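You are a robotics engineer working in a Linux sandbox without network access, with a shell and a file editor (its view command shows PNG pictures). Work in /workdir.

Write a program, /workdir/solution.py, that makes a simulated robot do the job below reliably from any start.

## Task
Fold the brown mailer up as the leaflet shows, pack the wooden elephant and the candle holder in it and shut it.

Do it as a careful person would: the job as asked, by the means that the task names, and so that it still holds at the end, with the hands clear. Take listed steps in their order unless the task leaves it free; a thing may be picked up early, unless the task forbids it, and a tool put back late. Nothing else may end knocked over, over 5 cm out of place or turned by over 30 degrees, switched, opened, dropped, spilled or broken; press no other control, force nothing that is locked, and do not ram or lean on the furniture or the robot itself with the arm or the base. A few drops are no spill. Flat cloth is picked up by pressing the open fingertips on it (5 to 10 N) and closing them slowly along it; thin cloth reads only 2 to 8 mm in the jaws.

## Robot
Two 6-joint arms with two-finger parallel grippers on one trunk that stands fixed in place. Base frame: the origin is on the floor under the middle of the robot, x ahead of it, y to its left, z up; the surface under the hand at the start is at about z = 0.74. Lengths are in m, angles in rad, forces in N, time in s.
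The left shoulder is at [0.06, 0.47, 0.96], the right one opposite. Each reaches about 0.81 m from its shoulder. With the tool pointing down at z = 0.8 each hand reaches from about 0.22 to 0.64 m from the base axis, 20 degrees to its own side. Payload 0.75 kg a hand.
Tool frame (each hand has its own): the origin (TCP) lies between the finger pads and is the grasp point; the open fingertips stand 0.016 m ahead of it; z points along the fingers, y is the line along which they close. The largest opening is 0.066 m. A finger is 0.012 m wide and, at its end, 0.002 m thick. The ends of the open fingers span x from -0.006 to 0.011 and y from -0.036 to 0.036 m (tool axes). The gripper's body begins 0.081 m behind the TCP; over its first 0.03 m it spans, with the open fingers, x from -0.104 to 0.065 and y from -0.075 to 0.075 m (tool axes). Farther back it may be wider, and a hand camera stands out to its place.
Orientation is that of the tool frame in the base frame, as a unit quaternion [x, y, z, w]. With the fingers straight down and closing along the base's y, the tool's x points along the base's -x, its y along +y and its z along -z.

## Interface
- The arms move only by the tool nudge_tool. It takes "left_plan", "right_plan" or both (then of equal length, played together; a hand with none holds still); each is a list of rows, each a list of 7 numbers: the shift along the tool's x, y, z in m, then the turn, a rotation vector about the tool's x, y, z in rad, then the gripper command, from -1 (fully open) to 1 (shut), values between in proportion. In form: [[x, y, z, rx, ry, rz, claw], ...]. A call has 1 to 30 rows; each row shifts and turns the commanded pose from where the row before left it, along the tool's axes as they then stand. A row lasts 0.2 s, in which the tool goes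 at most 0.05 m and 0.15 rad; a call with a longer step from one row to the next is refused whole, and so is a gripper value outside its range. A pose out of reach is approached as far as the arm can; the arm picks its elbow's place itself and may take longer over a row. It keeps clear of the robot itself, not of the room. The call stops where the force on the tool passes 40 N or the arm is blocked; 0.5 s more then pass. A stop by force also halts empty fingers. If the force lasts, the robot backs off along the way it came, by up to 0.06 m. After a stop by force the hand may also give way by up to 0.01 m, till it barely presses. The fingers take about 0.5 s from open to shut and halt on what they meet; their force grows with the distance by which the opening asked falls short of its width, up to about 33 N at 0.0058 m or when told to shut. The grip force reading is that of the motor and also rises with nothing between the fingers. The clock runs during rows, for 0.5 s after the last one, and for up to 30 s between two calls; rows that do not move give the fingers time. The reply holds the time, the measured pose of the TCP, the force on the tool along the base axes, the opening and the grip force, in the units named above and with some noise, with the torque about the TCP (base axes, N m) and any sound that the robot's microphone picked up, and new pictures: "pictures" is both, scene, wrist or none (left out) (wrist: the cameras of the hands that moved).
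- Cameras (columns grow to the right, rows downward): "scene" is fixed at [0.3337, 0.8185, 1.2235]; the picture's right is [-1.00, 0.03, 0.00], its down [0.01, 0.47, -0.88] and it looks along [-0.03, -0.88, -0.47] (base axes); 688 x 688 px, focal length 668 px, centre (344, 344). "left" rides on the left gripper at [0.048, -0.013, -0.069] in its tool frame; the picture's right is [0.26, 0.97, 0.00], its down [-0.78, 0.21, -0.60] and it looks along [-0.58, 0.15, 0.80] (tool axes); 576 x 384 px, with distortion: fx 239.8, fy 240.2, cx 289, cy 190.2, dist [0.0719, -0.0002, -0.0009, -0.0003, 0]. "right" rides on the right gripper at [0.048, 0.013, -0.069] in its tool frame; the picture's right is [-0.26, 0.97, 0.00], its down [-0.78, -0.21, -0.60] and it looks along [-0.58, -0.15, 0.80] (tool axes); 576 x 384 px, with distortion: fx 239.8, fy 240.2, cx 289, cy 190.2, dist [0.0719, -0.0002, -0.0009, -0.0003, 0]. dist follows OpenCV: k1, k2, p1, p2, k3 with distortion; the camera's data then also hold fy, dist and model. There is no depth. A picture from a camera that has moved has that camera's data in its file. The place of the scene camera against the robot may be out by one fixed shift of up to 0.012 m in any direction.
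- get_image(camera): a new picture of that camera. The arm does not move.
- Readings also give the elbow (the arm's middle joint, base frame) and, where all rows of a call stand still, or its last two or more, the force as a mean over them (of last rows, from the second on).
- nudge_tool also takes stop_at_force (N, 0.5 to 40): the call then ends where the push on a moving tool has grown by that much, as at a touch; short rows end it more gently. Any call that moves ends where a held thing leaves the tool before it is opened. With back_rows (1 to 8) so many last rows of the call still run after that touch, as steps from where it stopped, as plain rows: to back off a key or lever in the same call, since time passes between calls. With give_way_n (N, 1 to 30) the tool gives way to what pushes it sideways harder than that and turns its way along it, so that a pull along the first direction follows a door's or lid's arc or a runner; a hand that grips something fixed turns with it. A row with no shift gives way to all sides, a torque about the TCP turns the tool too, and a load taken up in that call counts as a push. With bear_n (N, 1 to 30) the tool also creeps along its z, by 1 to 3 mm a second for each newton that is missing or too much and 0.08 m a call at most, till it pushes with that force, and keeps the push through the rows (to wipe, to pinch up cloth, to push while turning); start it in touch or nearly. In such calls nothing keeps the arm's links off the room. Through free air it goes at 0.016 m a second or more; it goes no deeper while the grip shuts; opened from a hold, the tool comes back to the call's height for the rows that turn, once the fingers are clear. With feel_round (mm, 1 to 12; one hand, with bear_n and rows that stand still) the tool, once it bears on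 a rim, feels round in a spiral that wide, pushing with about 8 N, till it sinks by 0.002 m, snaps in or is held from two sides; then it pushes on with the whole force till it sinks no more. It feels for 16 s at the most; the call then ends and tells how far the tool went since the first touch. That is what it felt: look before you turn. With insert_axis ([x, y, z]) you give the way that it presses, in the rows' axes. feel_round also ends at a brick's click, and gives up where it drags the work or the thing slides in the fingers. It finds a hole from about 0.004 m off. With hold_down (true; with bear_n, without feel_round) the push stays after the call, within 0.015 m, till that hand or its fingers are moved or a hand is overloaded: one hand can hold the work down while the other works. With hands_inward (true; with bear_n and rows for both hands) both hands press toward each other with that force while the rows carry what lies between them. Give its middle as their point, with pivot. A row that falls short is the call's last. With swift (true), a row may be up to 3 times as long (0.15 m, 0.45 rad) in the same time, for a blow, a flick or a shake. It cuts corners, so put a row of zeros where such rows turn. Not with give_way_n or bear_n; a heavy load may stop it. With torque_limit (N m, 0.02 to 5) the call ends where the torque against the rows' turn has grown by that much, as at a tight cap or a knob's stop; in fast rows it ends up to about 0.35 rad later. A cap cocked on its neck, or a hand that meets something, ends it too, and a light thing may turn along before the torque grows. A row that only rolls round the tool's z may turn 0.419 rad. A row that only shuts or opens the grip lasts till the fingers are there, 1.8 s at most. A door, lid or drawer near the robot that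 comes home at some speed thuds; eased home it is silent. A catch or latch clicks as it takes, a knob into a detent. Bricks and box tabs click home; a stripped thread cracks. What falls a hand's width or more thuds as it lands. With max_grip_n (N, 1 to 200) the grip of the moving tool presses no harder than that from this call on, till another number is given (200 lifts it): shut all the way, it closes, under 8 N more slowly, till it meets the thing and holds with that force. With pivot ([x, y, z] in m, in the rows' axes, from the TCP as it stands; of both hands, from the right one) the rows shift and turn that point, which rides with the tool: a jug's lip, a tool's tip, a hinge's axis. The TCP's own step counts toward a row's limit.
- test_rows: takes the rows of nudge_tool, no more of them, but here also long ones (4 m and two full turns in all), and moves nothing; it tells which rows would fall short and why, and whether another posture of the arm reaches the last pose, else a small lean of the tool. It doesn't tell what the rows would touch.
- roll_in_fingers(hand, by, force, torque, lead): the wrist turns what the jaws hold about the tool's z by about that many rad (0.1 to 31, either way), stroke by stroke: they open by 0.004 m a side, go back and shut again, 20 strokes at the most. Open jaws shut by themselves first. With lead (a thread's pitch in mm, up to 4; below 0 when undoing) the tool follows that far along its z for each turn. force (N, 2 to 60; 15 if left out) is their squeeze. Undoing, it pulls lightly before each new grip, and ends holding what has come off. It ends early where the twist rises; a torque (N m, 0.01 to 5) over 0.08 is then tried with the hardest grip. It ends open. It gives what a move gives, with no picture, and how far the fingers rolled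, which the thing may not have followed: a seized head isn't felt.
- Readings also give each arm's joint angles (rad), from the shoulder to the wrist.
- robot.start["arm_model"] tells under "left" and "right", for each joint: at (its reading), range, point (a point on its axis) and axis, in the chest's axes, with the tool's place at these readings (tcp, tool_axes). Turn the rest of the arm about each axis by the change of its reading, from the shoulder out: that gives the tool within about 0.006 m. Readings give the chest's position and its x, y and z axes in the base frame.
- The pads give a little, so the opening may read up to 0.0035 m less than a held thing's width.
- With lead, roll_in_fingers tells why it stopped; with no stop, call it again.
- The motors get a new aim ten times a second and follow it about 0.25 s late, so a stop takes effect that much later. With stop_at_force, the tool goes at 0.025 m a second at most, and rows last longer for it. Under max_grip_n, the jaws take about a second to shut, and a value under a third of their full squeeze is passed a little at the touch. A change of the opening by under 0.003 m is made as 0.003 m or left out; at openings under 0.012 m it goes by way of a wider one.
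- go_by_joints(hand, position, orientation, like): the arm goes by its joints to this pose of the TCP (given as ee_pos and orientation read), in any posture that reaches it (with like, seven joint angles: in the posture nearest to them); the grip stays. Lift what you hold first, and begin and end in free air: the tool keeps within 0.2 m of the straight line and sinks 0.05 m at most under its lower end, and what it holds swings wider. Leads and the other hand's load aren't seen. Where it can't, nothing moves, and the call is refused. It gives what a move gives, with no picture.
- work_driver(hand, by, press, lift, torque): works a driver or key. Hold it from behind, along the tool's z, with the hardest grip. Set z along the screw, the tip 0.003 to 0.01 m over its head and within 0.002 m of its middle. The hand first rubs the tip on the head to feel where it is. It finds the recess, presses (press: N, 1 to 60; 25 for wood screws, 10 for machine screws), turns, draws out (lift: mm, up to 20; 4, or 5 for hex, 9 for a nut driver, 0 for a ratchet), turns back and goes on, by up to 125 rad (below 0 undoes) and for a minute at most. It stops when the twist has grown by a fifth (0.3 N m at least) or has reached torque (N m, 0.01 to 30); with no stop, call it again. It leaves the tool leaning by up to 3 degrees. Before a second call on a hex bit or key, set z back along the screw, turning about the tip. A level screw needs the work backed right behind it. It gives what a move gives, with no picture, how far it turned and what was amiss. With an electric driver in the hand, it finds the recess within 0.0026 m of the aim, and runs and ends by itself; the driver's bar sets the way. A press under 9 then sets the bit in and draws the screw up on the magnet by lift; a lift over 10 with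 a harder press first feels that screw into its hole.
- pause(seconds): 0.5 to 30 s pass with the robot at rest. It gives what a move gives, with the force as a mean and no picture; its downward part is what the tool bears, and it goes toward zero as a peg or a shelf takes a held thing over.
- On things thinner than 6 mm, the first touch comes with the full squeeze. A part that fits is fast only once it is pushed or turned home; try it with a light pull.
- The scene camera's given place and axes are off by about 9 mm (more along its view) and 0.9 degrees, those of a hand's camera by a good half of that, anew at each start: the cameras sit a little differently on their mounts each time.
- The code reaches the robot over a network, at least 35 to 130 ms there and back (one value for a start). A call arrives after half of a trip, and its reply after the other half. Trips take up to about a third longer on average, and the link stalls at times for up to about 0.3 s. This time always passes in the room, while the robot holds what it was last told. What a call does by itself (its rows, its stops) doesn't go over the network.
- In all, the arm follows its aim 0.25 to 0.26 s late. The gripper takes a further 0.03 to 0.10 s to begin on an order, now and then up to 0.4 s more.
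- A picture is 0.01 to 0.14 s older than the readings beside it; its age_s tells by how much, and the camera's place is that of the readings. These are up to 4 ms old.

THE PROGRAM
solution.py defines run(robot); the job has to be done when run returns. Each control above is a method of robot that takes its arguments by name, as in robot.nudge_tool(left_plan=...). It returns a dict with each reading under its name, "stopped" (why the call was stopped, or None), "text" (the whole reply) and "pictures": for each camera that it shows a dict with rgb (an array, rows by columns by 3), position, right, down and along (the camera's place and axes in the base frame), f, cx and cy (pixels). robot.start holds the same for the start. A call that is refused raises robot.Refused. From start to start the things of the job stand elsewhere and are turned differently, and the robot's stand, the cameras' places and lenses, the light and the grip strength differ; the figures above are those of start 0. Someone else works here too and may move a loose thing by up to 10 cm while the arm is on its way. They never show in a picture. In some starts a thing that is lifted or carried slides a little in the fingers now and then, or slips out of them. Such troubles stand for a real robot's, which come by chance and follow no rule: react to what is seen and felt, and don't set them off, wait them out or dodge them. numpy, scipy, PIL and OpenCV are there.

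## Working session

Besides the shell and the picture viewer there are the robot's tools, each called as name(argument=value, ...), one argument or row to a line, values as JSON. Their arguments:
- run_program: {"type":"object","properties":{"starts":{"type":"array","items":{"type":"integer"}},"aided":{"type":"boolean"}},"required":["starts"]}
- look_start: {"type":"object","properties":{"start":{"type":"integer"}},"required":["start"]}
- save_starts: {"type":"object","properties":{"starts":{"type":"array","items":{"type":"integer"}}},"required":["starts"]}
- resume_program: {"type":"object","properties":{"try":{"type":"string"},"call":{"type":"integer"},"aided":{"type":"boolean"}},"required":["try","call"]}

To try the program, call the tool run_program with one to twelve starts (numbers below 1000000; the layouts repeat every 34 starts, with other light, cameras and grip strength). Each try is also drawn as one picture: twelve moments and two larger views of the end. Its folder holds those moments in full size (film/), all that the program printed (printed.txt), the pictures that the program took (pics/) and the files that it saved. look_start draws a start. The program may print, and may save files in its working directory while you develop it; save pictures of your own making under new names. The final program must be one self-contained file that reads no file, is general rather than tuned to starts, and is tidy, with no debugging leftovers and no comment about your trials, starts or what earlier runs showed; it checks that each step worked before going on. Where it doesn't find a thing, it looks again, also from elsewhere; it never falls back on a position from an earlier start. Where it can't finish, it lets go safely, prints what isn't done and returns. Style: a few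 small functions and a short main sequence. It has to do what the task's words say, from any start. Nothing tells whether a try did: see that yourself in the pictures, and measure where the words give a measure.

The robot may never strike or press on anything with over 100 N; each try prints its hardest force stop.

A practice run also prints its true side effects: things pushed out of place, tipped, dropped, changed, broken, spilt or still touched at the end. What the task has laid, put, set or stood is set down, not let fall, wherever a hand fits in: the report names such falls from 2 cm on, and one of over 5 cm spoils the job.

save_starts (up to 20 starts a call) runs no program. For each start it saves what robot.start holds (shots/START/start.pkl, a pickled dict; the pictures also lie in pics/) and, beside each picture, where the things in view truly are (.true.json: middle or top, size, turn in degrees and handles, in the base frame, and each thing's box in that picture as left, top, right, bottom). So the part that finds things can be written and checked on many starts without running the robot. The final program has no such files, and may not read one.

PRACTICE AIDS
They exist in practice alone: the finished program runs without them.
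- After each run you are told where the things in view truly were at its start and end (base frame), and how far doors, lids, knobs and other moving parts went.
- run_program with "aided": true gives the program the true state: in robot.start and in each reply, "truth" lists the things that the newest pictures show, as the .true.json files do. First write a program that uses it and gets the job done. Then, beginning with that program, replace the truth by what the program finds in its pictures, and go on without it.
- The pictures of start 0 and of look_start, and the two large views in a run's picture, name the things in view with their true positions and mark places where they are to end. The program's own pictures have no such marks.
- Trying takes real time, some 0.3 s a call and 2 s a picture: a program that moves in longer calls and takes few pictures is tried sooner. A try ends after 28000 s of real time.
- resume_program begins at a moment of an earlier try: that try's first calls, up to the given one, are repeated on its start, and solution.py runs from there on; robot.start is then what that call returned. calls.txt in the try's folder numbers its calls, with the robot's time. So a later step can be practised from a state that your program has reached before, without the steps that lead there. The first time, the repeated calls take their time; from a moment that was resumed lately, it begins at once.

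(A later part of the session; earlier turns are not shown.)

```bash
cd /workdir; cat src/d_steps.py
```

```text
# ---------------------------------------------------------------- holding the mailer

def down(force):
    return 0, 0, -force


def bear_down(g, sides, way, force):
    """Bring hands down along way(side, w, force), feel at what height the card stops them, and press on it there."""
    descent = (50, 0), (20, 0), (10, 0), (5, 0), (2, 0), (0, 2), (0, 5)
    g.move({side: [way(side, *at) for at in descent] for side in sides}, hold=3)
    met = {side: g.lag(side)[2] for side in sides}
    if max(met.values()) > 12:
        raise Blocked('something is in the way of the fingers')
    g.move({side: [way(side, met[side] + 6 * (1 - t), force * t) for t in (0.5, 0.7, 0.85, 1)] for side in sides})
    return met


@contextmanager
def pinned(g, side, u, v, R, force, gap=0, slant=0, height=3):
    """Keep the card pressed to the table with the finger tips, which come in at a slant if need be."""
    def way(_, w, force=0):
        return g.way(side, (u, v + slant * max(0, w - 8) / 77, height + w), R, gap, push=down(force))

    g.travel(side, way(side, 85))
    met = bear_down(g, [side], way, force)[side]
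    yield
    g.go(side, *[way(side, w) for w in (met, met + 8, 30, 85)])
    g.park(side)


def drag(g, goal, spots):
    """Press each hand on its spot (u, v and lean), and drag the blank under them to that pose."""
    def way(side, w, force=0):
        u, v, R = spots[side]
        return g.way(side, (u, v, 3 + w), rz(-side * g.box[2]) @ R, push=down(force))

    for side in spots:
        g.travel(side, way(side, 85))
    met = bear_down(g, spots, way, 11)
    start, run, ways = g.box, goal - g.box, {side: [g.arm[side].way] for side in spots}
    count = int(np.ceil(max(np.linalg.norm(run[:2]) / 0.008, abs(run[2]) / 0.05, 1)))
    for t in np.arange(1, count + 1) / count:
        g.box = start + run * t
        for side, steps in ways.items():
            step = way(side, met[side], 11)
            pull = step.p - steps[-1].p
            steps.append(step._replace(push=step.push + 6 * pull / max(0.002, np.linalg.norm(pull))))
    g.move(ways)
    g.move({side: [way(side, w, 4), way(side, w), way(side, w + 6), way(side, 85)] for side, w in met.items()})
    g.park(*spots)


def back_stage(g):
    """0 while the back wall lies flat, 1 while it leans, 2 once it stands."""
    return np.searchsorted([15, 60], g.fold[BACK])


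def draw_out(g):
    """Drag the mailer out from under the robot's platform, with one hand in its middle."""
    u, tilt = ((110, 5), (45, 5), (-5, -8))[back_stage(g)]
    drag(g, g.box + [0.06, 0, 0], {LEFT if g.box[1] > 0 else RIGHT: (u, 0, lean(-180, tilt))})


def slide(g, x):
    """Drag the blank toward x by spots that its walls leave free, as far as these stay clear of the platform."""
    def u_at(side, ahead):
        return (1000 * (ahead - g.box[0]) + v * side * np.sin(g.box[2])) / np.cos(g.box[2])

    least, most, v, tilt = ((40, 100, 118, 14), (35, 35, 120, 14), (-5, 20, 190, 35))[back_stage(g)]
    us = {side: min(np.clip(u_at(side, 0.3), least, most), u_at(side, 0.41)) for side in NAME}
    if any(u < u_at(side, 0.26) for side, u in us.items()):
        return draw_out(g)
    goal = [max(x, 0.275 - min(us.values()) / 1000), 0, 0]
    drag(g, goal, {side: (u, v, lean(-90, tilt)) for side, u in us.items()})


def lies_at(g, x, slack=1):
    return np.all(np.abs(g.box - [x, 0, 0]) < slack * np.array([0.01, 0.015, 0.08]))


def place(g, x):
    """See to it that the blank lies square at x before the robot."""
    ensure(g, 'slide the blank into place', lambda: lies_at(g, x), lambda: slide(g, x))


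def take_front(g, side, v, w, x):
    """Take the front wall in one hand, stand it upright, bring the mailer to x and press it on the table there."""
    def way(w, gap=0, u=-59, force=0):
        return g.way(side, (u, v, w), lean(-90, 8, 180), gap, push=down(force))

    let_go(g)
    slope, reach = np.clip(g.fold[FRONT], 35, 90), w - 6
    gap, u, back = (26, -59, 25) if slope > 80 else (OPEN, -59 - (61 + reach) / 2 * cos(slope), 0)
    ensure(g, 'draw the mailer out', lambda: way(w, gap, u).p[0] - gap / 2000 > 0.205, lambda: draw_out(g))
    g.travel(side, way(110, gap, u - back))
    if slope > 80:
        g.go(side, way(70, gap, u), way(w, gap, u))
        g.go(side, way(w, 0, -60), step=5, hold=5)
    else:  # a leaning wall comes square in the jaws if they lift it a little and then shut softly
        g.go(side, way(70, gap, u), way(reach * sin(slope), gap, u))
        g.go(side, way(reach * sin(slope), (61 - reach) * cos(slope) + 7, u), hold=3)
        g.go(side, way(w, 14, -72), step=3, hold=2)
        g.go(side, way(w + 4, 14, -72), step=3)
        g.grip(side, 0, hold=7, max_grip_n=9)
        g.grip(side, 0, hold=3, max_grip_n=200)
    g.holder, g.fold[FRONT] = side, 90
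    if not 1 < g.opening(side) < 8:
        raise Blocked('the front wall is not in the fingers')
    g.box = np.array([x, 0, 0])
    g.go(side, way(w + 4 * (slope < 80)), way(w), way(w - 4), way(w - 8), step=10, turn=0.05, hold=2)
    met = w - 8 + g.lag(side)[2]  # the wall may have crept between the fingers
    g.go(side, way(met + 2, force=6), way(met, force=9))
    look(g, {FRONT: 88})


def hold_front(g, side, v=60, w=30, x=0.385):
    """See to it that this hand holds the front wall square in its jaws, with the mailer at x."""
    for _ in range(3):
        if g.holder == side and lies_at(g, x, 3) and g.opening(side) < 3.3:
            return
        if side * g.box[2] > 0.2:  # this wrist does not turn so far
            take_front(g, -side, v, w, x)
        take_front(g, side, v, w, x)


def let_go(g):
    side = g.holder
    if side:
        held, latched = g.arm[side].way, bool(g.locked)
        gap, back = (23, 0) if latched else (OPEN, -13)
        ways = [((0, 0, 0), 0), ((back / 2, 0, 0), min(gap, 33)), ((back, 0, 0), gap), ((back, 0, 0), gap),
                ((back, 0, 0), gap), ((back, 0, 50), gap), ((-25, 0, 90), gap)]
        g.go(side, *[g.shifted(side, held, by, gap) for by, gap in ways])
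        g.park(side)
        g.holder = 0
        look(g, {FRONT: 90 if latched else 53})


def centre(g, x, slack):
    """Free both hands, with the mailer standing near x before the robot."""
    let_go(g)
    if not lies_at(g, x, slack):
        hold_front(g, LEFT if g.box[2] < 0 else RIGHT, 28, 25, x)
        let_go(g)


def withdraw(g):
    """Bring both hands out of whatever they are in, the working one first."""
    for side in sorted(NAME, key=lambda s: s == g.holder):
        if np.abs(g.arm[side].q[:3] - PARKED).max() > 0.06:
            way = g.arm[side].way._replace(push=np.zeros(3))
            opened = way._replace(gap=min(OPEN, max(way.gap, g.opening(side)) + 10))
            clear = opened._replace(p=way.p - 0.08 * way.R[:, 2])
            for ways in ((way, opened, opened, opened), (clear,), (clear._replace(p=clear.p + 0.04 * UP),)):
                with suppress(Blocked):
                    g.go(side, *ways, step=15, max_grip_n=200)
            with suppress(Blocked):
                g.park(side)
    g.holder = 0


# ---------------------------------------------------------------- front and back walls

def prise(g, u, hinge, width, top, force):
    """Lift a flat flap on the left by its edge, with the pad of one finger, till it stays a little raised."""
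    def way(r, w, push=(0, 0, 0)):
        return g.way(LEFT, (u, hinge + r, w), lean(-90, 8, -90), OPEN, 1, push)

    def arc(a):
        r = width - np.interp(a, [15, 50], [1, 3])
        along, across = np.array([0, cos(a), sin(a)]), np.array([0, -sin(a), cos(a)])
        push = 1.5 * min(a / 25, 1) * across - force * np.interp(a, [20, 45], [1, 0.7]) * along
        return way(r * cos(a), r * sin(a), push)

    g.travel(LEFT, way(width + 15, 70))
    g.braced(LEFT, *[way(width + 10, w) for w in (20, 8, 0)], way(width + 6, -1, down(2)), way(width + 2, -1, down(2)),
             *[way(width - 1, -1, (0, -f, -3)) for f in (2, force / 2, force)])
    g.braced(LEFT, *map(arc, np.r_[np.arange(0, 24, 1.5), np.linspace(25, top, (top - 22) // 3)]))
    g.braced(LEFT, way(width + 12, width * sin(top)), way(width + 15, 80))
    g.park(LEFT)


def prise_wing(g):
    place(g, 0.255)
    with pinned(g, RIGHT, 185, 50, lean(-90, 35), 18):
        prise(g, 190, 82, 51, 45, 8.5)


def prise_ear(g):
    place(g, 0.378)
    with pinned(g, RIGHT, -18, 16, lean(-99, 11, 82), 17, slant=20):
        prise(g, -88, 90, 54, 50, 7)


def under_lid(g, angle, v, tilt, lift=0, gap=OPEN, r=121):
    """The left hand astride the lid's edge, one finger behind it, with the back wall at that angle."""
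    Q = ry(-rad(angle))
    return g.way(LEFT, [59, 0, 0] + Q @ [r, v, lift], Q @ lean(-90, tilt, -90), gap, 1)


def raise_back(g):
    """Slip a finger under the raised wing and the lid, and swing the back wall up by them."""
    def arc(v, *angles):
        return [under_lid(g, a, v, np.interp(a, [0, 10, 30, 50, 90], [60, 68, 88, 100, 110])) for a in angles]

    if g.fold[BACK] < 8:
        ensure_fold(g, 'lift a wing', lambda: prise_wing(g), 12, {part(LEFT, WING): 20})
    place(g, 0.255)
    with pinned(g, RIGHT, -28, 40, lean(-180, 2), 17):
        g.travel(LEFT, under_lid(g, 0, 160, 60, 80), -1)
        entry = (160, 50), (152, 12), (148, 4), (135, 3), (105, 3)
        g.go(LEFT, *[under_lid(g, 0, v, 60, w) for v, w in entry], under_lid(g, 1, 92, 60, 1), step=12)
        g.go(LEFT, *arc(92, 3, 6, 10, 15, 20, 30, 40, 48, 35, 20, 12), *arc(70, 12, *range(20, 91, 10), 97))
        g.wait(5)
        g.go(LEFT, *arc(70, 85, 70, 55, 45), under_lid(g, 45, 210, 95))
        g.park(LEFT)


def crease_back(g):
    """Bend the back wall far over, so that it springs back to upright."""
    def way(a, v=66, off=4):
        r, heading, tilt, roll = (np.interp(a, [45, 90, 150], x) for x in
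                                  ((115, 95, 58), (-105, -128, -130), (80, 80, 45), (-22, 0, -35)))
        return g.way(LEFT, on_panel({BACK: a}, BACK, (59 + r, v, -off)), lean(heading, tilt, roll))

    place(g, 0.315)
    start = g.fold[BACK]
    with pinned(g, RIGHT, -10, 155, lean(-90, 42), 19, OPEN):
        g.travel(LEFT, way(start, 190, 20), -1)
        g.go(LEFT, way(start, 66, 20), *map(way, np.arange(170, start, -10)[::-1]))
        g.wait(6)
        g.go(LEFT, *map(way, range(150, 74, -15)), way(75, 190))
        g.park(LEFT)


def raise_front(g):
    """Lift the front wall a little by its raised ear, then get a finger under it and swing it up."""
    def by_ear(a, v, w, gap=44):
        Q = ry(rad(a))
        return g.way(LEFT, [-59, 0, 1.5] + Q @ [-38, v, w], Q @ lean(-90, 47, -90) @ ry(rad(-0.3 * a)), gap, 1)

    def under(a, v=78, lift=0):
        R = lean(*(np.interp(a, [10, 60], x) for x in ((-90, -63), (57, 60), (-90, -71))))
        return g.way(LEFT, (-59 - 46 * cos(a) - 6 * sin(a), v, 1 + 46 * sin(a) + lift), R, OPEN, 1)

    if g.fold[FRONT] < 12:
        ensure_fold(g, 'lift an ear', lambda: prise_ear(g), 12, {part(LEFT, FRONT_EAR): 22})
    place(g, 0.378)
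    with pinned(g, RIGHT, -18, 16, lean(-99, 11, 82), 17, slant=20):
        g.travel(LEFT, by_ear(0, 170, 70), -1)
        if g.fold[FRONT] < 12:
            g.go(LEFT, by_ear(0, 165, 12), by_ear(0, 155, 3), by_ear(0, 125, 3), by_ear(0, 110, 5), step=12)
            g.go(LEFT, *[by_ear(0, 101, 9, gap) for gap in (44, 36, 28, 20, 12, 4, 0)], hold=3)
            g.go(LEFT, *[by_ear(a, 101, 9, 0) for a in range(4, 41, 4)])
            g.wait(2)
            g.go(LEFT, *[by_ear(a, 101, 9, 0) for a in (35, 28, 22)], by_ear(20, 103, 6, 20), by_ear(20, 150, 35, 30))
        g.go(LEFT, under(0, 165, 20), under(0, 150, 7), under(0, 105, 6), under(0, 90, 5), under(0, 78, 5), step=12)
        g.go(LEFT, *map(under, (10, 18, *range(25, 106, 10))))
        g.wait(4)
        g.go(LEFT, *map(under, (90, 70, 55, 45)), under(45, 170, 30))
        g.park(LEFT)


# ---------------------------------------------------------------- ears and side walls

def fold_ear(g, side, kind):
    """Bend an ear far in with the shut fingers, so that it springs back to square."""
    hold_front(g, -side)
    if kind == BACK_EAR:
        wall, u, bend, top, sweep, give = BACK, 87, -1, 165, (-45, 158), 15
        stance = (-112, -60), (45, 55), (150, 91)
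    else:
        wall, u, bend, top, sweep, give = FRONT, -81, 1, 148, (-18, 158), 0
        stance = (-68, -103), (50, 51), (-27, -119)
    ear = part(LEFT, kind)

    def way(a, r=38):
        fold = {wall: g.fold[wall] - np.interp(a, [95, 150], [0, give]), ear: a}
        return g.way(side, on_panel(fold, ear, (u, 90 + r, -4)), lean(*(np.interp(a, sweep, x) for x in stance)))

    start = np.clip(g.fold[part(side, kind)], -26, 0) - 19
    g.travel(side, g.shifted(side, way(start, 80), (0, 0, 60)), bend)
    g.go(side, way(start, 50), way(start), *map(way, np.r_[0:101:10, np.linspace(110, top, 5)]))
    g.wait(5)
    g.go(side, *map(way, (140, 120, 100, 85, 70)), g.shifted(side, way(70), (0, 70, 60)))
    g.park(side)


def square_back(g):
    """Push the back wall upright again, and pinch the raised wing flat."""
    def way(a, v=72, lift=0, gap=OPEN):
        return under_lid(g, a, v, np.interp(a, [50, 90], [90, 112]), lift, gap)

    hold_front(g, RIGHT)
    start = g.fold[BACK]
    g.travel(LEFT, way(start, 190, -10), -1)
    g.go(LEFT, way(start, 72, -10), *map(way, np.linspace(start + 5, 96, 3)))
    g.go(LEFT, *[way(96, 86, -2, gap) for gap in (66, 50, 35, 20, 8, 0)], hold=8)
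    g.go(LEFT, way(92, 86, -2, 20), way(88, 86, -2, 50), way(84, 86, -6), under_lid(g, 84, 210, 92, -30))
    g.park(LEFT)


def nudge_back(g):
    """Push the lid from behind till the back wall is upright: while that leans, its ears hold a side wall up."""
    def way(a, v=70):
        return under_lid(g, a, v, 98, r=150)

    start = min(g.fold[BACK], 87) - 13
    g.travel(LEFT, way(start, 190), -1)
    g.go(LEFT, way(start), way(84), way(90), way(95), step=10, hold=5)
    g.go(LEFT, way(78), way(78, 190))
    g.park(LEFT)


def beside(g, side, v, w, tilt, gap=OPEN, swing=0, u=-10, push=(0, 0, 0)):
    """The outer finger's tip at (v, w), the jaws across the side wall and swung aside from the lid."""
    return g.way(side, (u, v, w), lean(-90, tilt, -90) @ ry(-rad(swing)), gap, 1, push)


def raise_side(g, side):
    """Lift the mailer to get a finger under the side strip, swing that up, and crease it at the wall's top."""
    def up(a):
        return beside(g, side, 93.3 + 102 * cos(a) + 2 * sin(a), 1 + 102 * sin(a), np.interp(a, [0, 50], [57, 70]))

    def over(a):
        return beside(g, side, 94 - 38 * sin(a), 66 + 38 * cos(a), np.interp(a, [0, 115], [70, 40]),
                      swing=np.interp(a, [40, 110], [0, 20]))

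    hold_front(g, -side)
    held = g.arm[-side].way
    g.travel(side, beside(g, side, 250, 60, 57))
    g.go(-side, g.shifted(-side, held, (0, 0, 22)))
    g.go(side, *[beside(g, side, v, w, 57) for v, w in ((245, 14), (235, 6), (215, 5), (195, 5))], step=12)
    g.go(-side, g.shifted(-side, held, (0, 0, 0)), held, step=8)
< truncated lines 337-351 >
...urn g.way(side, (0, 90, w), lean(-90, 68, -90), push=down(force), tip=(2, 9.5, -3))

    roll = (((97, 40), (75, 96)), ((97, 40), (60, 90)), ((97, 38), (50, 72)), ((97, 30), (43, 52)),
            ((96, 18), (44, 32)), ((96, 11), (52, 18)), ((96, 8), (60, 10)))
    hold_front(g, -side)
    if BACK not in g.locked:
        nudge_back(g)
    g.travel(side, beside(g, side, 215, 90, 70))
    g.go(side, jaws((185, 40), (163, 96), -10, 0), jaws((160, 40), (138, 96), -10, 0))
    g.go(side, *[jaws(*tips, np.interp(i, [3, 6], [-10, 7]), np.interp(i, [1.4, 4.2], [0, 28]))
                 for i, tips in enumerate(roll)], step=10, turn=0.06)
    g.go(side, *[jaws((96, 10), (v, 10), push=(0, (v - 60) * 0.3, 0)) for v in (68, 74, 80)], step=5)
    pinch = jaws((95, 10), (84, 10))._replace(gap=0)
    g.go(side, pinch, hold=5)
    g.go(side, pinch, hold=5, max_grip_n=7)
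    g.go(side, *[g.shifted(side, pinch, (0, 0, -d), push=down(2 * d)) for d in (1, 2, 3, 4)], hold=3)
    g.go(side, pinch._replace(gap=23), hold=4)
    g.go(side, g.shifted(side, pinch, (-35, 0, 72), 23), on_ridge(95), on_ridge(72), max_grip_n=200)
    g.go(side, on_ridge(65, 5), on_ridge(65, 10), on_ridge(65, 15), on_ridge(65, 18), hold=2)
    g.go(side, on_ridge(65), on_ridge(110))
    g.park(side)


# ---------------------------------------------------------------- the things to pack

ASIDE = np.array([0.38, 0.45])  # where a thing waits, on its own side of the table
NEAREST_GRIP = 0.24             # the least x at which the open fingers stay clear of the platform


def over_spot(spot, w, heading, gap, tilt=-10, force=0, slant=0):
    """The finger tips w over a place on the table, the jaws across the heading; slant leans the hand forward."""
    R = ry(rad(slant)) @ lean(heading, tilt)
    return Way(np.r_[spot, TABLE + w / 1000] - R @ [0.002, 0, 0.016], R, gap, -force * UP)


def meets_platform(way):
    return (way.p + HAND_CORNERS @ way.R.T)[:, 0].min() < PLATFORM_EDGE + 0.02


def lower(g, side, *ways):
    g.go(side, *ways)
    if np.linalg.norm(g.lag(side)) > 7:
        raise Blocked('something is in the way')


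def make_room(g, side, spot):
    """Drag the thing out under the finger tips if the platform or the box leaves them no room; gives its place."""
    def way(at, w, force=0):
        return over_spot(at, w, heading * side, 10, tilt, force)

    if spot[0] < NEAREST_GRIP:
        goal, heading, tilt = spot + [0.04, 0], -155, 8
    elif g.locked and abs(spot[1]) < 0.27:
        goal, heading, tilt = np.array([spot[0], 0.32 * side]), -180, -10
    else:
        return spot
    g.travel(side, way(spot, 130))
    lower(g, side, way(spot, 40), way(spot, 24))
    g.go(side, way(spot, 14, 2), way(spot, 14, 4), way(goal, 14, 4), step=7)
    g.go(side, way(goal, 22), way(goal, 130))
    g.park(side)
    return goal


def hover(g, side, thing, spot, axis):
    """Look at the thing from just above until it lies as last seen; gives its place and the heading to grip it by."""
    def along(near):
        return near + long * ((axis - near + 90) % 180 - 90)

    long = thing.size[0] > thing.size[1]
    heading = along(-40 * side)
    g.travel(side, over_spot(spot, 90, heading, OPEN))
    for _ in range(5):
        heading = along(heading)
        g.go(side, over_spot(spot, 90, heading, OPEN), hold=2)
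        seen = sight(shoot(g, side), thing)
        if seen is None or seen[0][0] < NEAREST_GRIP - 0.005:
            raise Blocked(f'the {thing.name} is no longer there')
        moved, (spot, axis) = np.linalg.norm(seen[0] - spot), seen
        if moved < 0.004 and (not long or abs(sin(axis - heading)) < 0.12):
            break
    return spot, heading


def grasp(g, side, thing, *ways):
    lower(g, side, *ways)
    g.grip(side, 0, hold=5, max_grip_n=15)
    if not thing.grip[0] < g.opening(side) < thing.grip[1]:
        raise Blocked(f'the {thing.name} is not in the fingers')


def set_down(g, side, way):
    g.go(side, g.shifted(side, way, (0, 0, 8)), way, step=15)
    g.grip(side, OPEN, max_grip_n=200)
    g.go(side, g.shifted(side, way, (0, 0, 86), OPEN))
    g.park(side)


def carry_aside(g, side):
    """Carry what the hand has just gripped, close over the table, out of the way of the folding."""
    held = g.arm[side].way
    g.go(side, g.shifted(side, held, (0, 0, 8)))
    set_down(g, side, held._replace(p=np.r_[ASIDE * [1, side], held.p[2]]))


def pick(g, thing, spot, axis):
    """Grip the thing, after fetching it from beside the platform if need be; gives the hand, place and heading."""
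    side = LEFT if spot[1] > 0 else RIGHT
    spot, heading = hover(g, side, thing, make_room(g, side, spot), axis)
    if meets_platform(over_spot(spot, 0, heading, OPEN)):
        grasp(g, side, thing, *[over_spot(spot, w, heading, OPEN, 0, slant=8) for w in (70, 30, 20, 14, 8)])
        carry_aside(g, side)
        spot, heading = hover(g, side, thing, ASIDE * [1, side], heading)
    grasp(g, side, thing, *[over_spot(spot, w, heading, OPEN) for w in (30, 20, 14, 9, 4)])
    return side, spot, heading


def set_aside(g, thing, seen):
    carry_aside(g, pick(g, thing, *seen)[0])


def pack(g, thing):
    """Carry the thing, low as long as may be, to its place in the mailer; take it back if that is not free."""
    def way(u, w, gap=0, v=None):
        return g.way(side, (u, v or side * thing.berth, w), lean(-180, -10), gap)

    centre(g, 0.385, 2)
    seen = search(g, thing)
    if is_inside(g, seen[0]):
        return
    side, spot, heading = pick(g, thing, *seen)
    loose, square = g.opening(side) + 8, np.degrees(g.box[2]) - 180 * side
    clear = g.way(side, (-25, 300, 0), np.eye(3)).p[:2]  # the hand has turned before it comes nearer than this
    path = [over_spot(spot + (clear - spot) * t, 25, heading + (square - heading) * t, 0) for t in np.linspace(0, 1, 4)]
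    path += [way(-25, 30, v=220), way(-25, 85, v=170)]
    g.go(side, *path)
    if g.opening(side) < 10:
        raise Blocked(f'the {thing.name} has slipped out')
    try:
        lower(g, side, way(-10, 85), way(-5, 70), way(-3, 48))
        lower(g, side, way(0, 20), way(0, 13), way(0, 7))
    except Blocked:
        g.go(side, way(-10, 85), *path[::-1])
        set_down(g, side, over_spot(spot, 4, heading, 0))
        raise
    g.grip(side, loose, max_grip_n=200)
    g.go(side, way(-8, 60, loose), way(-25, 120, loose))
    g.park(side)


# ---------------------------------------------------------------- the lid

def fold_wing(g, side):
    """Push a wing in, low down where the lid does not give, and nip it against the lid."""
    def jaws(u, v, gap, push=(0, 0, 0)):
        return g.way(side, (u, v, 95), lean(-90, 78), gap, -1, push)

    def arc(a):
        u, force = 59 - 28 * sin(a) + 2.5 * cos(a), np.interp(a, [0, 20, 80, 110], [0, 4, 3, 0])
        return jaws(u, 82 + 28 * cos(a) + 2.5 * sin(a), np.interp(a, [30, 70], [0, 1]) * max(0, 72 - u),
                    (-force * cos(a), -force * sin(a), 0))

    hold_front(g, -side, 28, 25, 0.36)
    g.travel(side, jaws(78, 180, 0), -1)
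    g.go(side, arc(-35), arc(0))
    g.braced(side, *map(arc, (10, 20, *range(30, 121, 15))), jaws(34, 54, 38), step=6)
    g.go(side, jaws(47, 54, 14), step=3, hold=3)
    g.wait(5)
    g.go(side, jaws(34, 56, 36), jaws(32, 90, 38), jaws(32, 160, 38))
    g.park(side)


def fold_tuck(g):
    """Pinch the tuck flap and bend it. It is left short of square, so that it will press on the front wall."""
    def way(a, gap=0, back=0):
        Q, t = folded({BACK: 90, LID: g.fold[LID], TUCK: a})[TUCK]
        along = -np.array([cos(55), sin(55), 0])
        R = np.column_stack([np.cross(-UP, along), -UP, along])
        return g.way(LEFT, Q @ ([248.6, 45, 0] - along * back) + t, Q @ R, gap)

    hold_front(g, RIGHT, 28, 25, 0.36)
    start = g.fold[TUCK]
    g.travel(LEFT, way(start, 43, 70), -1)
    g.go(LEFT, way(start, 43, 20), way(start, 43))
    g.grip(LEFT, 0)
    g.go(LEFT, *map(way, np.linspace(start, 115, 10)[1:]))
    g.wait(2)
    g.go(LEFT, way(105), way(90), way(70), way(66, 26), way(66, 26), way(66, 26, 70))
    g.park(LEFT)


def reopen(g):
    """Swing a lid that has missed back up, from under its tuck flap."""
    def way(a, v=55, off=5):
        return g.way(LEFT, on_panel({**g.fold, LID: a}, TUCK, (260, v, off)), lean(-90, 75))

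    start = g.fold[LID]
    with pinned(g, RIGHT, -20, 90, lean(-90, 55), 8, height=63):
        g.travel(LEFT, way(start, 170, 12), -1)
        g.go(LEFT, way(start, 55, 12), *map(way, np.linspace(start, -28, 9)))
        g.wait(5)
        g.go(LEFT, way(-10), way(10), way(25), way(25, 170))
        g.park(LEFT)
    look(g, {LID: 10, TUCK: 55})


def shut(g):
    """Bring the lid down with one finger while the other holds the tuck flap in; tells if it was felt to go home."""
    def on_lid(lid, back, tilt, gap, force=0, shift=(0, 0, 0)):
        at = on_panel({BACK: 90, LID: lid}, LID, (234.6 - back, 22, -1.5)) + shift
        return g.way(LEFT, at, ry(-rad(tilt)) @ lean(-90, 30), gap, 1, down(force), (8.5, 0, 16))

    def astride(lid, tuck, back, ahead, force=5, spare=0, off=0):
        fold = {BACK: 90, LID: lid, TUCK: tuck}
        span = on_panel(fold, LID, (234.6 - back, 0, -1.5)) - on_panel(fold, TUCK, (234.6 + ahead, 0, -1.5))
        tilt, gap = np.degrees(np.arctan2(span[2], span[0])), np.linalg.norm(span)
        shift = span / gap * spare / 2 + ([0, 0.6, 0] - ry(-rad(tilt)) @ lean(-90, 30)[:, 2]) * off
        return on_lid(lid, back, tilt, min(OPEN, gap + spare), force, shift)

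    if g.fold[LID] < 30:
        centre(g, 0.36, 0.7)
    let_go(g)
    if g.fold[LID] > 30 and g.fold[LID] + g.fold[TUCK] < 155:
        reopen(g)
    start = g.fold[LID]
    if start < 55:
        path = [(15, 103, 32, 42), (30, 115, 42, 40), (45, 126, 44, 37), (55, 128, 44, 35, 4)]
        first = (start, 90, np.interp(start, [0, 30], [24, 42]), 42)
        g.travel(LEFT, astride(*first, 0, 16, 65), 1)
        g.go(LEFT, astride(*first, 0, 16, 40), astride(*first, 3, 16), astride(*first, 3))
        g.go(LEFT, *[astride(*at) for at in path if at[0] > start], step=8)
        g.go(LEFT, astride(64, 127, 44, 35, 4), astride(68, 122, 44, 28, 4), astride(72, 113, 44, 22, 4), step=4)
        g.go(LEFT, on_lid(74, 44, 11, 52, 4), on_lid(76, 44, 10, OPEN, 5), step=2)
    else:
        g.travel(LEFT, on_lid(start, 44, 10, OPEN, shift=70 * UP), 1)
        g.go(LEFT, on_lid(start, 44, 10, OPEN))
    g.go(LEFT, on_lid(82, 44, 10, OPEN, 8), on_lid(90, 44, 10, OPEN, 10), step=8)
    g.wait(6)
    home = g.lag(LEFT)[2] < 2
    g.go(LEFT, on_lid(90, 44, 10, OPEN), on_lid(90, 44, 10, OPEN, shift=70 * UP))
    g.park(LEFT)
    g.wait(3)
    return home


# ---------------------------------------------------------------- the job

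def ensure(g, what, done, action, expected=None):
    """Do the action, and look whether the hinges have moved as expected, until it has worked."""
    for _ in range(5):
        if done():
            return
        try:
            action()
        except Blocked as trouble:
            print(f'{what}: {trouble}')
            withdraw(g)
        look(g, expected)
    if not done():
        raise Unfinished(what)


def ensure_fold(g, what, action, least, expected):
    hinge = next(iter(expected))
    ensure(g, what, lambda: g.fold[hinge] >= least, action, expected)


def clear_table(g):
    def aside():
        seen[:] = search(g, thing)
        return abs(seen[0][1]) > 0.39

    seen = []
    for thing in THINGS:
        ensure(g, f'set the {thing.name} aside', aside, lambda: set_aside(g, thing, seen))


def raise_front_and_back(g):
    ensure_fold(g, 'raise the back wall', lambda: raise_back(g), 35, {BACK: 47, part(LEFT, WING): 20})
    ensure_fold(g, 'crease the back wall', lambda: crease_back(g), 78,
                {BACK: 88, part(LEFT, BACK_EAR): -22, part(RIGHT, BACK_EAR): -22})
    ensure_fold(g, 'raise the front wall', lambda: raise_front(g), 42, {FRONT: 53, part(LEFT, FRONT_EAR): 25})


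def turn_ear_in(g, side, kind):
    ear = part(side, kind)
    ensure_fold(g, f'fold the {ear} in', lambda: fold_ear(g, side, kind), 78, {ear: 92, BACK: 70})


def fold_ears(g):
    for side in RIGHT, LEFT:
        for kind in BACK_EAR, FRONT_EAR:
            turn_ear_in(g, side, kind)
    ensure_fold(g, 'stand the back wall upright', lambda: square_back(g), 84, {BACK: 88, part(LEFT, WING): 0})


def fold_side(g, side):
    """A side wall is done once it has been pressed home, both its tabs have clicked and it stays upright."""
    def lift():
        hold_front(g, -side)
        if g.fold[outer] < 15:  # an ear that has sprung out again would hold the wall down
            fit_expected(g, g.box, g.fold, {part(side, FRONT_EAR): 85})
            turn_ear_in(g, side, FRONT_EAR)
        raise_side(g, side)

    def latch():
        nonlocal pressed
        roll_side(g, side)
        pressed = True

    outer, top, inner = (part(side, kind) for kind in (OUTER, TOP, INNER))
    clicks, pressed = g.clicks, False
    ensure_fold(g, f'raise the {outer}', lift, 35, {outer: 50, top: 55})
    ensure(g, f'latch the {inner}', lambda: pressed and g.clicks >= clicks + 2 and g.fold[outer] > 70,
           latch, {outer: 90, top: 87, inner: 93})
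    g.locked.update({FRONT: 89.5, BACK: 89.5, outer: 89.5, top: 88, inner: 92,
                     part(side, FRONT_EAR): 90, part(side, BACK_EAR): 90})
    g.fold.update(g.locked)


def fold_sides(g):
    for side in NAME:
        fold_side(g, side)


def pack_things(g):
    for thing in THINGS:
        g.shots = []
        ensure(g, f'pack the {thing.name}', lambda: is_packed(g, thing), lambda: pack(g, thing))


def fold_lid_flaps(g):
    ensure_fold(g, 'fold the right wing', lambda: fold_wing(g, RIGHT), 82, {part(RIGHT, WING): 90})
    ensure_fold(g, 'fold the tuck flap', lambda: fold_tuck(g), 50, {TUCK: 62, LID: 0})
    ensure_fold(g, 'fold the left wing', lambda: fold_wing(g, LEFT), 82, {part(LEFT, WING): 90})


def close_lid(g):
    """The lid is shut once it has been felt to go home and is seen to stay down."""
    def press():
        nonlocal home
        home = shut(g)

    home = False
    ensure(g, 'shut the lid', lambda: home and g.fold[LID] > 82, press, {LID: 90, TUCK: 88})


STAGES = (('find the mailer', survey),
          ('clear the table', clear_table),
          ('raise the front and back walls', raise_front_and_back),
          ('fold the ears in', fold_ears),
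          ('fold the side walls', fold_sides),
          ('pack the things', pack_things),
          ('fold the flaps of the lid', fold_lid_flaps),
          ('shut the lid', close_lid))


def run(robot):
    g = Rig(robot)
    for i, (_, stage) in enumerate(STAGES):
        try:
            stage(g)
        except (Unfinished, Blocked, robot.Refused) as trouble:
            withdraw(g)
            print(f'Stopped ({trouble}). Not done:', '; '.join(what for what, _ in STAGES[i:]))
            return
    print('The mailer is folded, packed and shut.')
```

```bash
cd /workdir; cat src/a_rig.py src/b_model.py
```

```text
"""Fold the mailer, pack the elephant and the candle holder, and shut it.

Places on the mailer are in its own frame, in mm: the origin lies under the middle of its floor, u points to the
lid, v to the left, w up. Hinge angles are in degrees from flat. A side is 1 (left) or -1 (right); every move is
written for the left hand and mirrored for the right.
"""
import re
from collections import namedtuple
from contextlib import contextmanager, suppress
from copy import copy
from statistics import median_low

import cv2
import numpy as np
from scipy.ndimage import map_coordinates
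from scipy.spatial import ConvexHull
from scipy.spatial.transform import Rotation

LEFT, RIGHT = 1, -1
NAME = {LEFT: 'left', RIGHT: 'right'}
TABLE, PLATFORM_EDGE = 0.74, 0.175
UP = np.array([0, 0, 1.])
OPEN = 66
rad = np.radians


class Blocked(Exception):
    """A move was stopped, or lies out of reach."""


class Unfinished(Exception):
    """A step of the job has failed for good."""


# ---------------------------------------------------------------- geometry

def cos(degrees):
    return np.cos(rad(degrees))


def sin(degrees):
    return np.sin(rad(degrees))


def ry(a):
    c, s = np.cos(a), np.sin(a)
    return np.array([[c, 0, s], [0, 1, 0], [-s, 0, c]])


def rz(a):
    c, s = np.cos(a), np.sin(a)
    return np.array([[c, -s, 0], [s, c, 0], [0, 0, 1]])


def turn_by(vector):
    return cv2.Rodrigues(np.asarray(vector, float))[0]


def turn_of(R):
    return Rotation.from_matrix(R).as_rotvec()


def wrap(a):
    return (a + np.pi) % (2 * np.pi) - np.pi


def lean(heading, tilt, roll=0):
    """The tool pointing down, its tip swung by tilt toward the heading; at roll 0 the jaws close across that."""
    return rz(rad(heading)) @ ry(np.pi - rad(tilt)) @ rz(rad(roll))


# ---------------------------------------------------------------- the arms

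UPPER_ARM, ELBOW_BEND, FOREARM, HAND = 0.30585, 0.196, 0.3, 0.2
JOINT_RANGE = np.array([[-3.054, 3.054], [-1.815, 1.221], [0.035, 3.106],
                        [-3.054, 3.054], [-1.832, 2.199], [-3.054, 3.054]])
JOINT_STIFFNESS = np.array([100, 265, 265, 40, 70, 25.])
PARKED = np.array([0.55, -0.3, 1.95])
HAND_CORNERS = np.array([(x, y * side, z) for x, y, z in ((-115, 22, -125), (-22, 77, -95), (30, 77, -95))
                         for side in NAME]) / 1000

Way = namedtuple('Way', 'p R gap push')  # tool place (m), tool axes, opening (mm), force to exert (N)


def shoulder(side):
    return np.array([0.06, 0.47 * side, 0.96])


def chain(side, q):
    """Tool place, tool axes, and a point and an axis of each joint."""
    turret = rz(-side * q[0])
    elbow = shoulder(side) + turret @ ry(q[1] + ELBOW_BEND) @ UP * UPPER_ARM
    forearm = turret @ ry(q[1] + q[2])
    wrist = elbow + forearm @ UP * FOREARM
    fork = forearm @ rz(-side * q[3])
    R = fork @ ry(q[4]) @ rz(-side * q[5])
    points = [shoulder(side), shoulder(side), elbow, elbow, wrist, wrist]
    axes = [-side * UP, turret[:, 1], turret[:, 1], -side * forearm[:, 2], fork[:, 1], -side * R[:, 2]]
    return wrist + R @ UP * HAND, R, np.array(points), np.array(axes)


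def tool_pose(side, q):
    return chain(side, q)[:2]


def true_pose(side, q, seat):
    """The tool's pose on an arm whose shoulder is shifted and turned by seat."""
    (p, R), Q = tool_pose(side, q), turn_by(seat[3:])
    return shoulder(side) + seat[:3] + Q @ (p - shoulder(side)), Q @ R


def jacobian(side, q):
    p, _, points, axes = chain(side, q)
    return np.c_[np.cross(axes, p - points), axes].T


def postures(side, p, R):
    """Both sets of joint angles for a tool pose: the wrist bent one way, and the other."""
    w = p - R[:, 2] * HAND - shoulder(side)
    c = (w @ w - UPPER_ARM ** 2 - FOREARM ** 2) / (2 * UPPER_ARM * FOREARM)
    if abs(c) > 1:
        raise Blocked('out of reach')
    bend, heading = np.arccos(c), np.arctan2(w[1], w[0])
    upper = np.arctan2(np.hypot(w[0], w[1]), w[2]) - np.arctan2(FOREARM * np.sin(bend), UPPER_ARM + FOREARM * c)
    arm = [-side * heading, upper - ELBOW_BEND, bend + ELBOW_BEND]
    M = (rz(heading) @ ry(upper + bend)).T @ R
    a, b = -side * np.arctan2(M[1, 2], M[0, 2]), -side * np.arctan2(M[2, 1], -M[2, 0])
    pitch = np.arccos(np.clip(M[2, 2], -1, 1))
    return np.r_[arm, a, pitch, b], np.r_[arm, wrap(a + np.pi), -pitch, wrap(b + np.pi)]


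def follow(side, p, R, start):
    """Joint angles for a pose, near those given; the lean gives a little where the wrist is stretched straight."""
    exact = min(postures(side, p, R), key=lambda q: np.abs(q - start).sum())
    if abs(exact[4]) > 0.3 and abs(exact[3] - start[3]) < 0.6:
        return exact
    q, weight = np.r_[exact[:3], start[3:]], np.array([50, 50, 50, 1, 1, 1.])
    for _ in range(25):
        at, axes = tool_pose(side, q)
        J = jacobian(side, q) * weight[:, None]
        A, b = J.T @ J + 1e-3 * np.eye(6), J.T @ (np.r_[p - at, turn_of(R @ axes.T)] * weight)
        stay = max(0, 0.3 - abs(q[4])) ** 2
        A[3, 3] += stay
        b[3] += stay * (start[3] - q[3])
        change = np.linalg.solve(A, b)
        size = np.abs(change).max()
        if size < 1e-5:
            break
        q = q + change * min(1, 0.4 / size)
    return q


def posture(side, p, R, bend):
    """Joint angles for a pose, with the wrist bent as asked (1, -1) or else as little turned as can be."""
    both = postures(side, p, R)
    if bend:
        return both[bend < 0]
    q = min(both, key=lambda q: abs(q[3]) + 0.7 * abs(q[5]))
    if abs(q[4]) > 0.3:
        return q
    return follow(side, p, R, np.r_[q[:3], 0, q[4] * np.cos(q[3]), wrap(q[3] + q[5])])


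def joint_lead(q):
    """How far each joint's command has to lead it, against weight and friction, running down and running up."""
    _, R, _, axes = chain(RIGHT, q)
    hang = np.cross(UP, R[:, 2])
    fore = 3.7 * np.sin(q[1] + q[2])
    upper = 5.2 * np.sin(q[1] + ELBOW_BEND) + fore
    sag = np.array([0, 3.7 * upper, 1.8 * fore, 5.5 * hang @ axes[3], 5 * hang @ axes[4], 0])
    rub = np.array([2.8, 3 * abs(upper), 2.4 * abs(fore), 3.2, 3.5, 3.2])
    return (-sag - rub) / 1000, (rub - sag) / 1000


class Arm:
    """Where one arm is meant to be, and the commands that bring its soft joints there."""

    def __init__(self, side, reply):
        self.side, self.name = side, NAME[side]
        self.offset = np.zeros(6)  # true joint angles less the read ones
        self.seat = np.zeros(6)    # shift and turn of the shoulder on the trunk
        self.mount = np.zeros(6)   # shift and turn of the camera on the hand
        self.tints = []            # the table's redness in each picture of that camera
        self.surpluses = []        # and how much more yellow than red it is
        self.gap = OPEN
        self.settle(reply)

    def read_pose(self, reply):
        return np.array(reply[self.name + '_ee_pos']), Rotation.from_quat(reply[self.name + '_orientation']).as_matrix()

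    def read_joints(self, reply):
        return follow(self.side, *self.read_pose(reply), np.delete(reply[self.name + '_joint angles'], 2))

    def rebase(self, reply):
        """After a stop, the robot counts its rows from the pose that it reads."""
        q = self.read_joints(reply)
        self.told = self.read_pose(reply)
        p, R = tool_pose(self.side, q + np.mean(joint_lead(q), 0))
        self.bias = p - self.told[0], R @ self.told[1].T

    def settle(self, reply):
        """Take the arm's present place for its aim."""
        self.rebase(reply)
        self.q = self.read_joints(reply) + self.offset
        self.lead = np.mean(joint_lead(self.q), 0)
        self.way = self.here()

    def here(self):
        return Way(*true_pose(self.side, self.q, self.seat), self.gap, np.zeros(3))

    def unseated(self, p, R):
        """A true pose as the arm would have it if its shoulder sat where it should."""
        Q = turn_by(-self.seat[3:])
        return shoulder(self.side) + Q @ (p - self.seat[:3] - shoulder(self.side)), Q @ R

    def posture(self, way, bend):
        return posture(self.side, *self.unseated(way.p, way.R), bend)

    def errors(self):
        return np.r_[self.offset, self.seat, self.mount]

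    def recalibrate(self, errors):
        self.q = self.q + errors[:6] - self.offset
        self.offset, self.seat, self.mount = errors.reshape(3, 6)
        self.way = self.here()

    def command(self, q, push):
        """The joint command that brings the arm on to q and makes it push."""
        low, high = joint_lead(q)
        run = q - self.q
        self.lead = self.lead + np.clip(np.where(run > 0, high, low) - self.lead, -8 * abs(run), 8 * abs(run))
        self.q = q
        return q - self.offset + self.lead + jacobian(self.side, q)[:3].T @ push / JOINT_STIFFNESS

    def aim(self):
        return (*tool_pose(self.side, self.command(self.q, self.way.push)), self.gap)

    def rows_needed(self, way, step, turn):
        far, round_ = np.linalg.norm(way.p - self.way.p), np.linalg.norm(turn_of(self.way.R.T @ way.R))
        return int(np.ceil(max(1, far * 1000 / step, round_ / turn) - 1e-6))

    def aims(self, way, count):
        """The commanded poses along a straight line to the way."""
        old, aims = self.way, []
        turn = turn_of(old.R.T @ way.R)
        for t in np.arange(1, count + 1) / count:
            q = follow(self.side, *self.unseated(old.p + t * (way.p - old.p), old.R @ turn_by(t * turn)), self.q)
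            beyond = q - np.clip(q, *(JOINT_RANGE + [0.025, -0.025]).T + self.offset)
            if np.any(np.abs(beyond) > [0, 0, 0, 0, 0, 0.15]):  # the tool may do with a little less roll
                raise Blocked(f'a joint of the {self.name} arm is at its end')
            command = self.command(q - beyond, old.push + t * (way.push - old.push))
            aims.append((*tool_pose(self.side, command), old.gap + t * (way.gap - old.gap)))
        self.way = way
        return aims

    def row(self, p, R, gap):
        at, axes = self.told
        shift, turn = axes.T @ (p - self.bias[0] - at), turn_of(axes.T @ self.bias[1].T @ R)
        share = min(1, 0.0495 / (np.linalg.norm(shift) + 1e-9), 0.149 / (np.linalg.norm(turn) + 1e-9))
        self.told, self.gap = (at + axes @ shift * share, axes @ turn_by(turn * share)), gap
        return [*(shift * share).tolist(), *(turn * share).tolist(), float(np.clip(1 - 2 * gap / OPEN, -1, 1))]


class Rig:
    """Both arms, and what is known of the mailer: its pose (x, y, yaw) and its hinge angles."""

    def __init__(self, robot):
        self.robot, self.reply = robot, robot.start
        self.arm = {side: Arm(side, robot.start) for side in NAME}
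        self.box, self.fold = np.zeros(3), dict.fromkeys(list(PANELS)[1:], 0.)
        self.locked = {}  # the hinges that latched walls hold fast
        self.shots = []   # the newest pictures of it
        self.holder = 0   # the side whose hand holds the front wall
        self.clicks = 0   # clicks heard

    def call(self, tool, **arguments):
        reply = getattr(self.robot, tool)(**arguments)
        self.reply = {**self.reply, **reply}
        self.clicks += sum(line.count('click') for line in re.findall('heard:.*', reply['text']))
        return reply.get('stopped') or ''

    def wait(self, seconds):
        self.call('pause', seconds=seconds)

    def opening(self, side):
        return self.reply[NAME[side] + '_grip_width'] * 1000

    def lag(self, side):
        """How far (mm) the tool has stayed from its aim, along u, v and w."""
        arm = self.arm[side]
        miss = true_pose(side, arm.read_joints(self.reply) + arm.offset, arm.seat)[0] - arm.way.p
        return 1000 * miss @ rz(self.box[2]) * [1, side, 1]

    def way(self, side, at, R, gap=0, finger=0, push=(0, 0, 0), tip=(2, 0, 16)):
        """The way that puts the tool's tip, or that of one finger (1, -1), at a place on the mailer."""
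        mirror = np.diag([1, side, 1])
        frame = rz(self.box[2]) @ mirror
        tcp = np.array(at, float) - R @ (np.array(tip, float) + [0, finger * gap / 2, 0])
        origin = np.r_[self.box[:2], TABLE]
        return Way(origin + frame @ tcp / 1000, frame @ R @ mirror, gap, frame @ np.array(push, float))

    def shifted(self, side, way, by, gap=None, push=(0, 0, 0)):
        frame = rz(self.box[2]) @ np.diag([1, side, 1])
        return Way(way.p + frame @ by / 1000, way.R, way.gap if gap is None else gap, frame @ push)

    def go(self, side, *ways, **options):
        self.move({side: ways}, **options)

    def braced(self, side, *ways, **options):
        """Push along the ways while the other hand, which holds the mailer, pushes back."""
        hold = self.arm[-side].way
        back = [hold._replace(push=hold.push * UP - 0.7 * way.push * [1, 1, 0]) for way in ways]
        self.move({side: ways, -side: back}, **options)

    def move(self, ways, step=30, turn=0.1, hold=1, **options):
        """Lead each hand through its ways, at most step (mm) and turn (rad) a row, and rest for hold rows."""
        aims = {side: [] for side in ways}
        arms = {side: copy(arm) for side, arm in self.arm.items()}
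        for targets in zip(*ways.values()):
            count = max(arms[side].rows_needed(way, step, turn) for side, way in zip(ways, targets))
            for side, way in zip(ways, targets):
                aims[side] += arms[side].aims(way, count)
        self.arm = arms
        self.play({side: poses + poses[-1:] * hold for side, poses in aims.items()}, **options)

    def play(self, aims, **options):
        while any(aims.values()):
            left = len(next(iter(aims.values())))
            plans = {NAME[s] + '_plan': [self.arm[s].row(*aim) for aim in poses[:30]] for s, poses in aims.items()}
            why, done = self.call('nudge_tool', **plans, **options), 30
            if 'left the tool' in why:
                row = re.search(r'row (\d+)', why)
                done = int(row.group(1)) - 1 if row else done
                for side, arm in self.arm.items():
                    aims.setdefault(side, [arm.aim()] * left)
                    arm.rebase(self.reply)
            elif why:
                self.halt(why)
            aims = {side: poses[done:] for side, poses in aims.items()}

    def halt(self, why):
        for arm in self.arm.values():
            arm.settle(self.reply)
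        raise Blocked(why)

    def jump(self, side, q, splits=3):
        """Go by the joints, through free air."""
        arm = self.arm[side]
        before = arm.q, arm.lead
        command = arm.command(q, np.zeros(3))
        p, R = tool_pose(side, command)
        try:
            why = self.call('go_by_joints', hand=arm.name, position=p.tolist(), like=np.insert(command, 2, 0).tolist(),
                            orientation=Rotation.from_matrix(R).as_quat().tolist())
        except self.robot.Refused as refusal:
            arm.q, arm.lead = before
            if not splits:
                raise Blocked(str(refusal))
            self.jump(side, (arm.q + q) / 2, splits - 1)
            return self.jump(side, q, splits - 1)
        arm.told, arm.bias = (p, R), (np.zeros(3), np.eye(3))
        arm.way = arm.here()
        if why:
            self.halt(why)

    def park(self, *sides):
        for side in sides:
            if np.abs(self.arm[side].q[:3] - PARKED).max() > 0.06:
                self.jump(side, np.r_[PARKED, self.arm[side].q[3:]])

    def travel(self, side, way, bend=0):
        """Go to a way over the parking place, where the wrist has room to turn."""
        q = self.arm[side].posture(way, bend)
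        self.park(side)
        if np.abs(q[3:] - self.arm[side].q[3:]).max() > 0.3:
            self.jump(side, np.r_[PARKED, q[3:]])
        self.jump(side, q)
        self.grip(side, way.gap, hold=1)

    def grip(self, side, gap, hold=4, **options):
        if gap != self.arm[side].gap or options:
            self.go(side, self.arm[side].way._replace(gap=gap), hold=hold, **options)


# ---------------------------------------------------------------- the mailer's shape

Panel = namedtuple('Panel', 'parent hinge out outline')  # a point of its hinge, and the direction away from that
FRONT, BACK, LID, TUCK = 'front wall', 'back wall', 'lid', 'tuck flap'
FRONT_EAR, BACK_EAR, WING = 'front ear', 'back ear', 'lid wing'
OUTER, TOP, INNER = 'outer wall', 'wall top', 'inner wall'


def part(side, kind):
    return f'{NAME[side]} {kind}'


def cut_blank():
    """The panels of the flat blank, each after the one that it hangs on; outlines run clockwise."""
    def whole(half):
        return np.array(half + [(u, -v) for u, v in half[::-1]], float)

    front = [(-111, 0), (-113, 7), (-120, 11), (-120, 90), (-59, 90)]
    tuck = [(234.6, 77), (266, 77), (281.5, 72.5), (288, 62), (290, 52)]
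    panels = {'floor': Panel(None, None, None, whole([(-59, 93.3), (59, 93.3)])),
              FRONT: Panel('floor', (-59, 0), (-1, 0), whole(front)),
              BACK: Panel('floor', (59, 0), (1, 0), whole([(59, 90), (120, 90)])),
              LID: Panel(BACK, (120, 0), (1, 0), whole([(120, 82), (234.6, 82)])),
              TUCK: Panel(LID, (234.6, 0), (1, 0), whole(tuck))}
    ear = [(62, 90), (62, 144), (101, 144), (116, 120), (118.5, 90)]
    wing = [(122.5, 82), (122.5, 86), (128.5, 100), (141, 114), (156, 126), (170, 133), (210, 133), (228, 82)]
    for side in NAME:
        for kind, parent, outline in (
                (FRONT_EAR, FRONT, [(-u, v) for u, v in ear[::-1]]), (BACK_EAR, BACK, ear), (WING, LID, wing),
                (OUTER, 'floor', [(-60, 93.3), (-60, 154.3), (60, 154.3), (60, 93.3)]),
                (TOP, part(side, OUTER), [(-58, 154.3), (-58, 161.1), (58, 161.1), (58, 154.3)]),
                (INNER, part(side, TOP), [(-57, 161.1), (-53, 220.5), (53, 220.5), (57, 161.1)])):
            outline = np.array(outline[::side], float) * [1, side]
            panels[part(side, kind)] = Panel(parent, (0, outline[0, 1]), (0, side), outline)
    return panels


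PANELS = cut_blank()


def folded(fold):
    """For each panel, the turn and shift that take it from the flat blank's middle plane to its place."""
    places = {'floor': (np.eye(3), 1.5 * UP)}
    for name, panel in list(PANELS.items())[1:]:
        R, t = places[panel.parent]
        hinge = np.array([*panel.hinge, 0.])
        Q = turn_by(np.array([panel.out[1], -panel.out[0], 0]) * rad(fold.get(name, 0)))
        places[name] = R @ Q, t + R @ (hinge - Q @ hinge)
    return places


def on_panel(fold, name, point):
    R, t = folded(fold)[name]
    return R @ point + t
```

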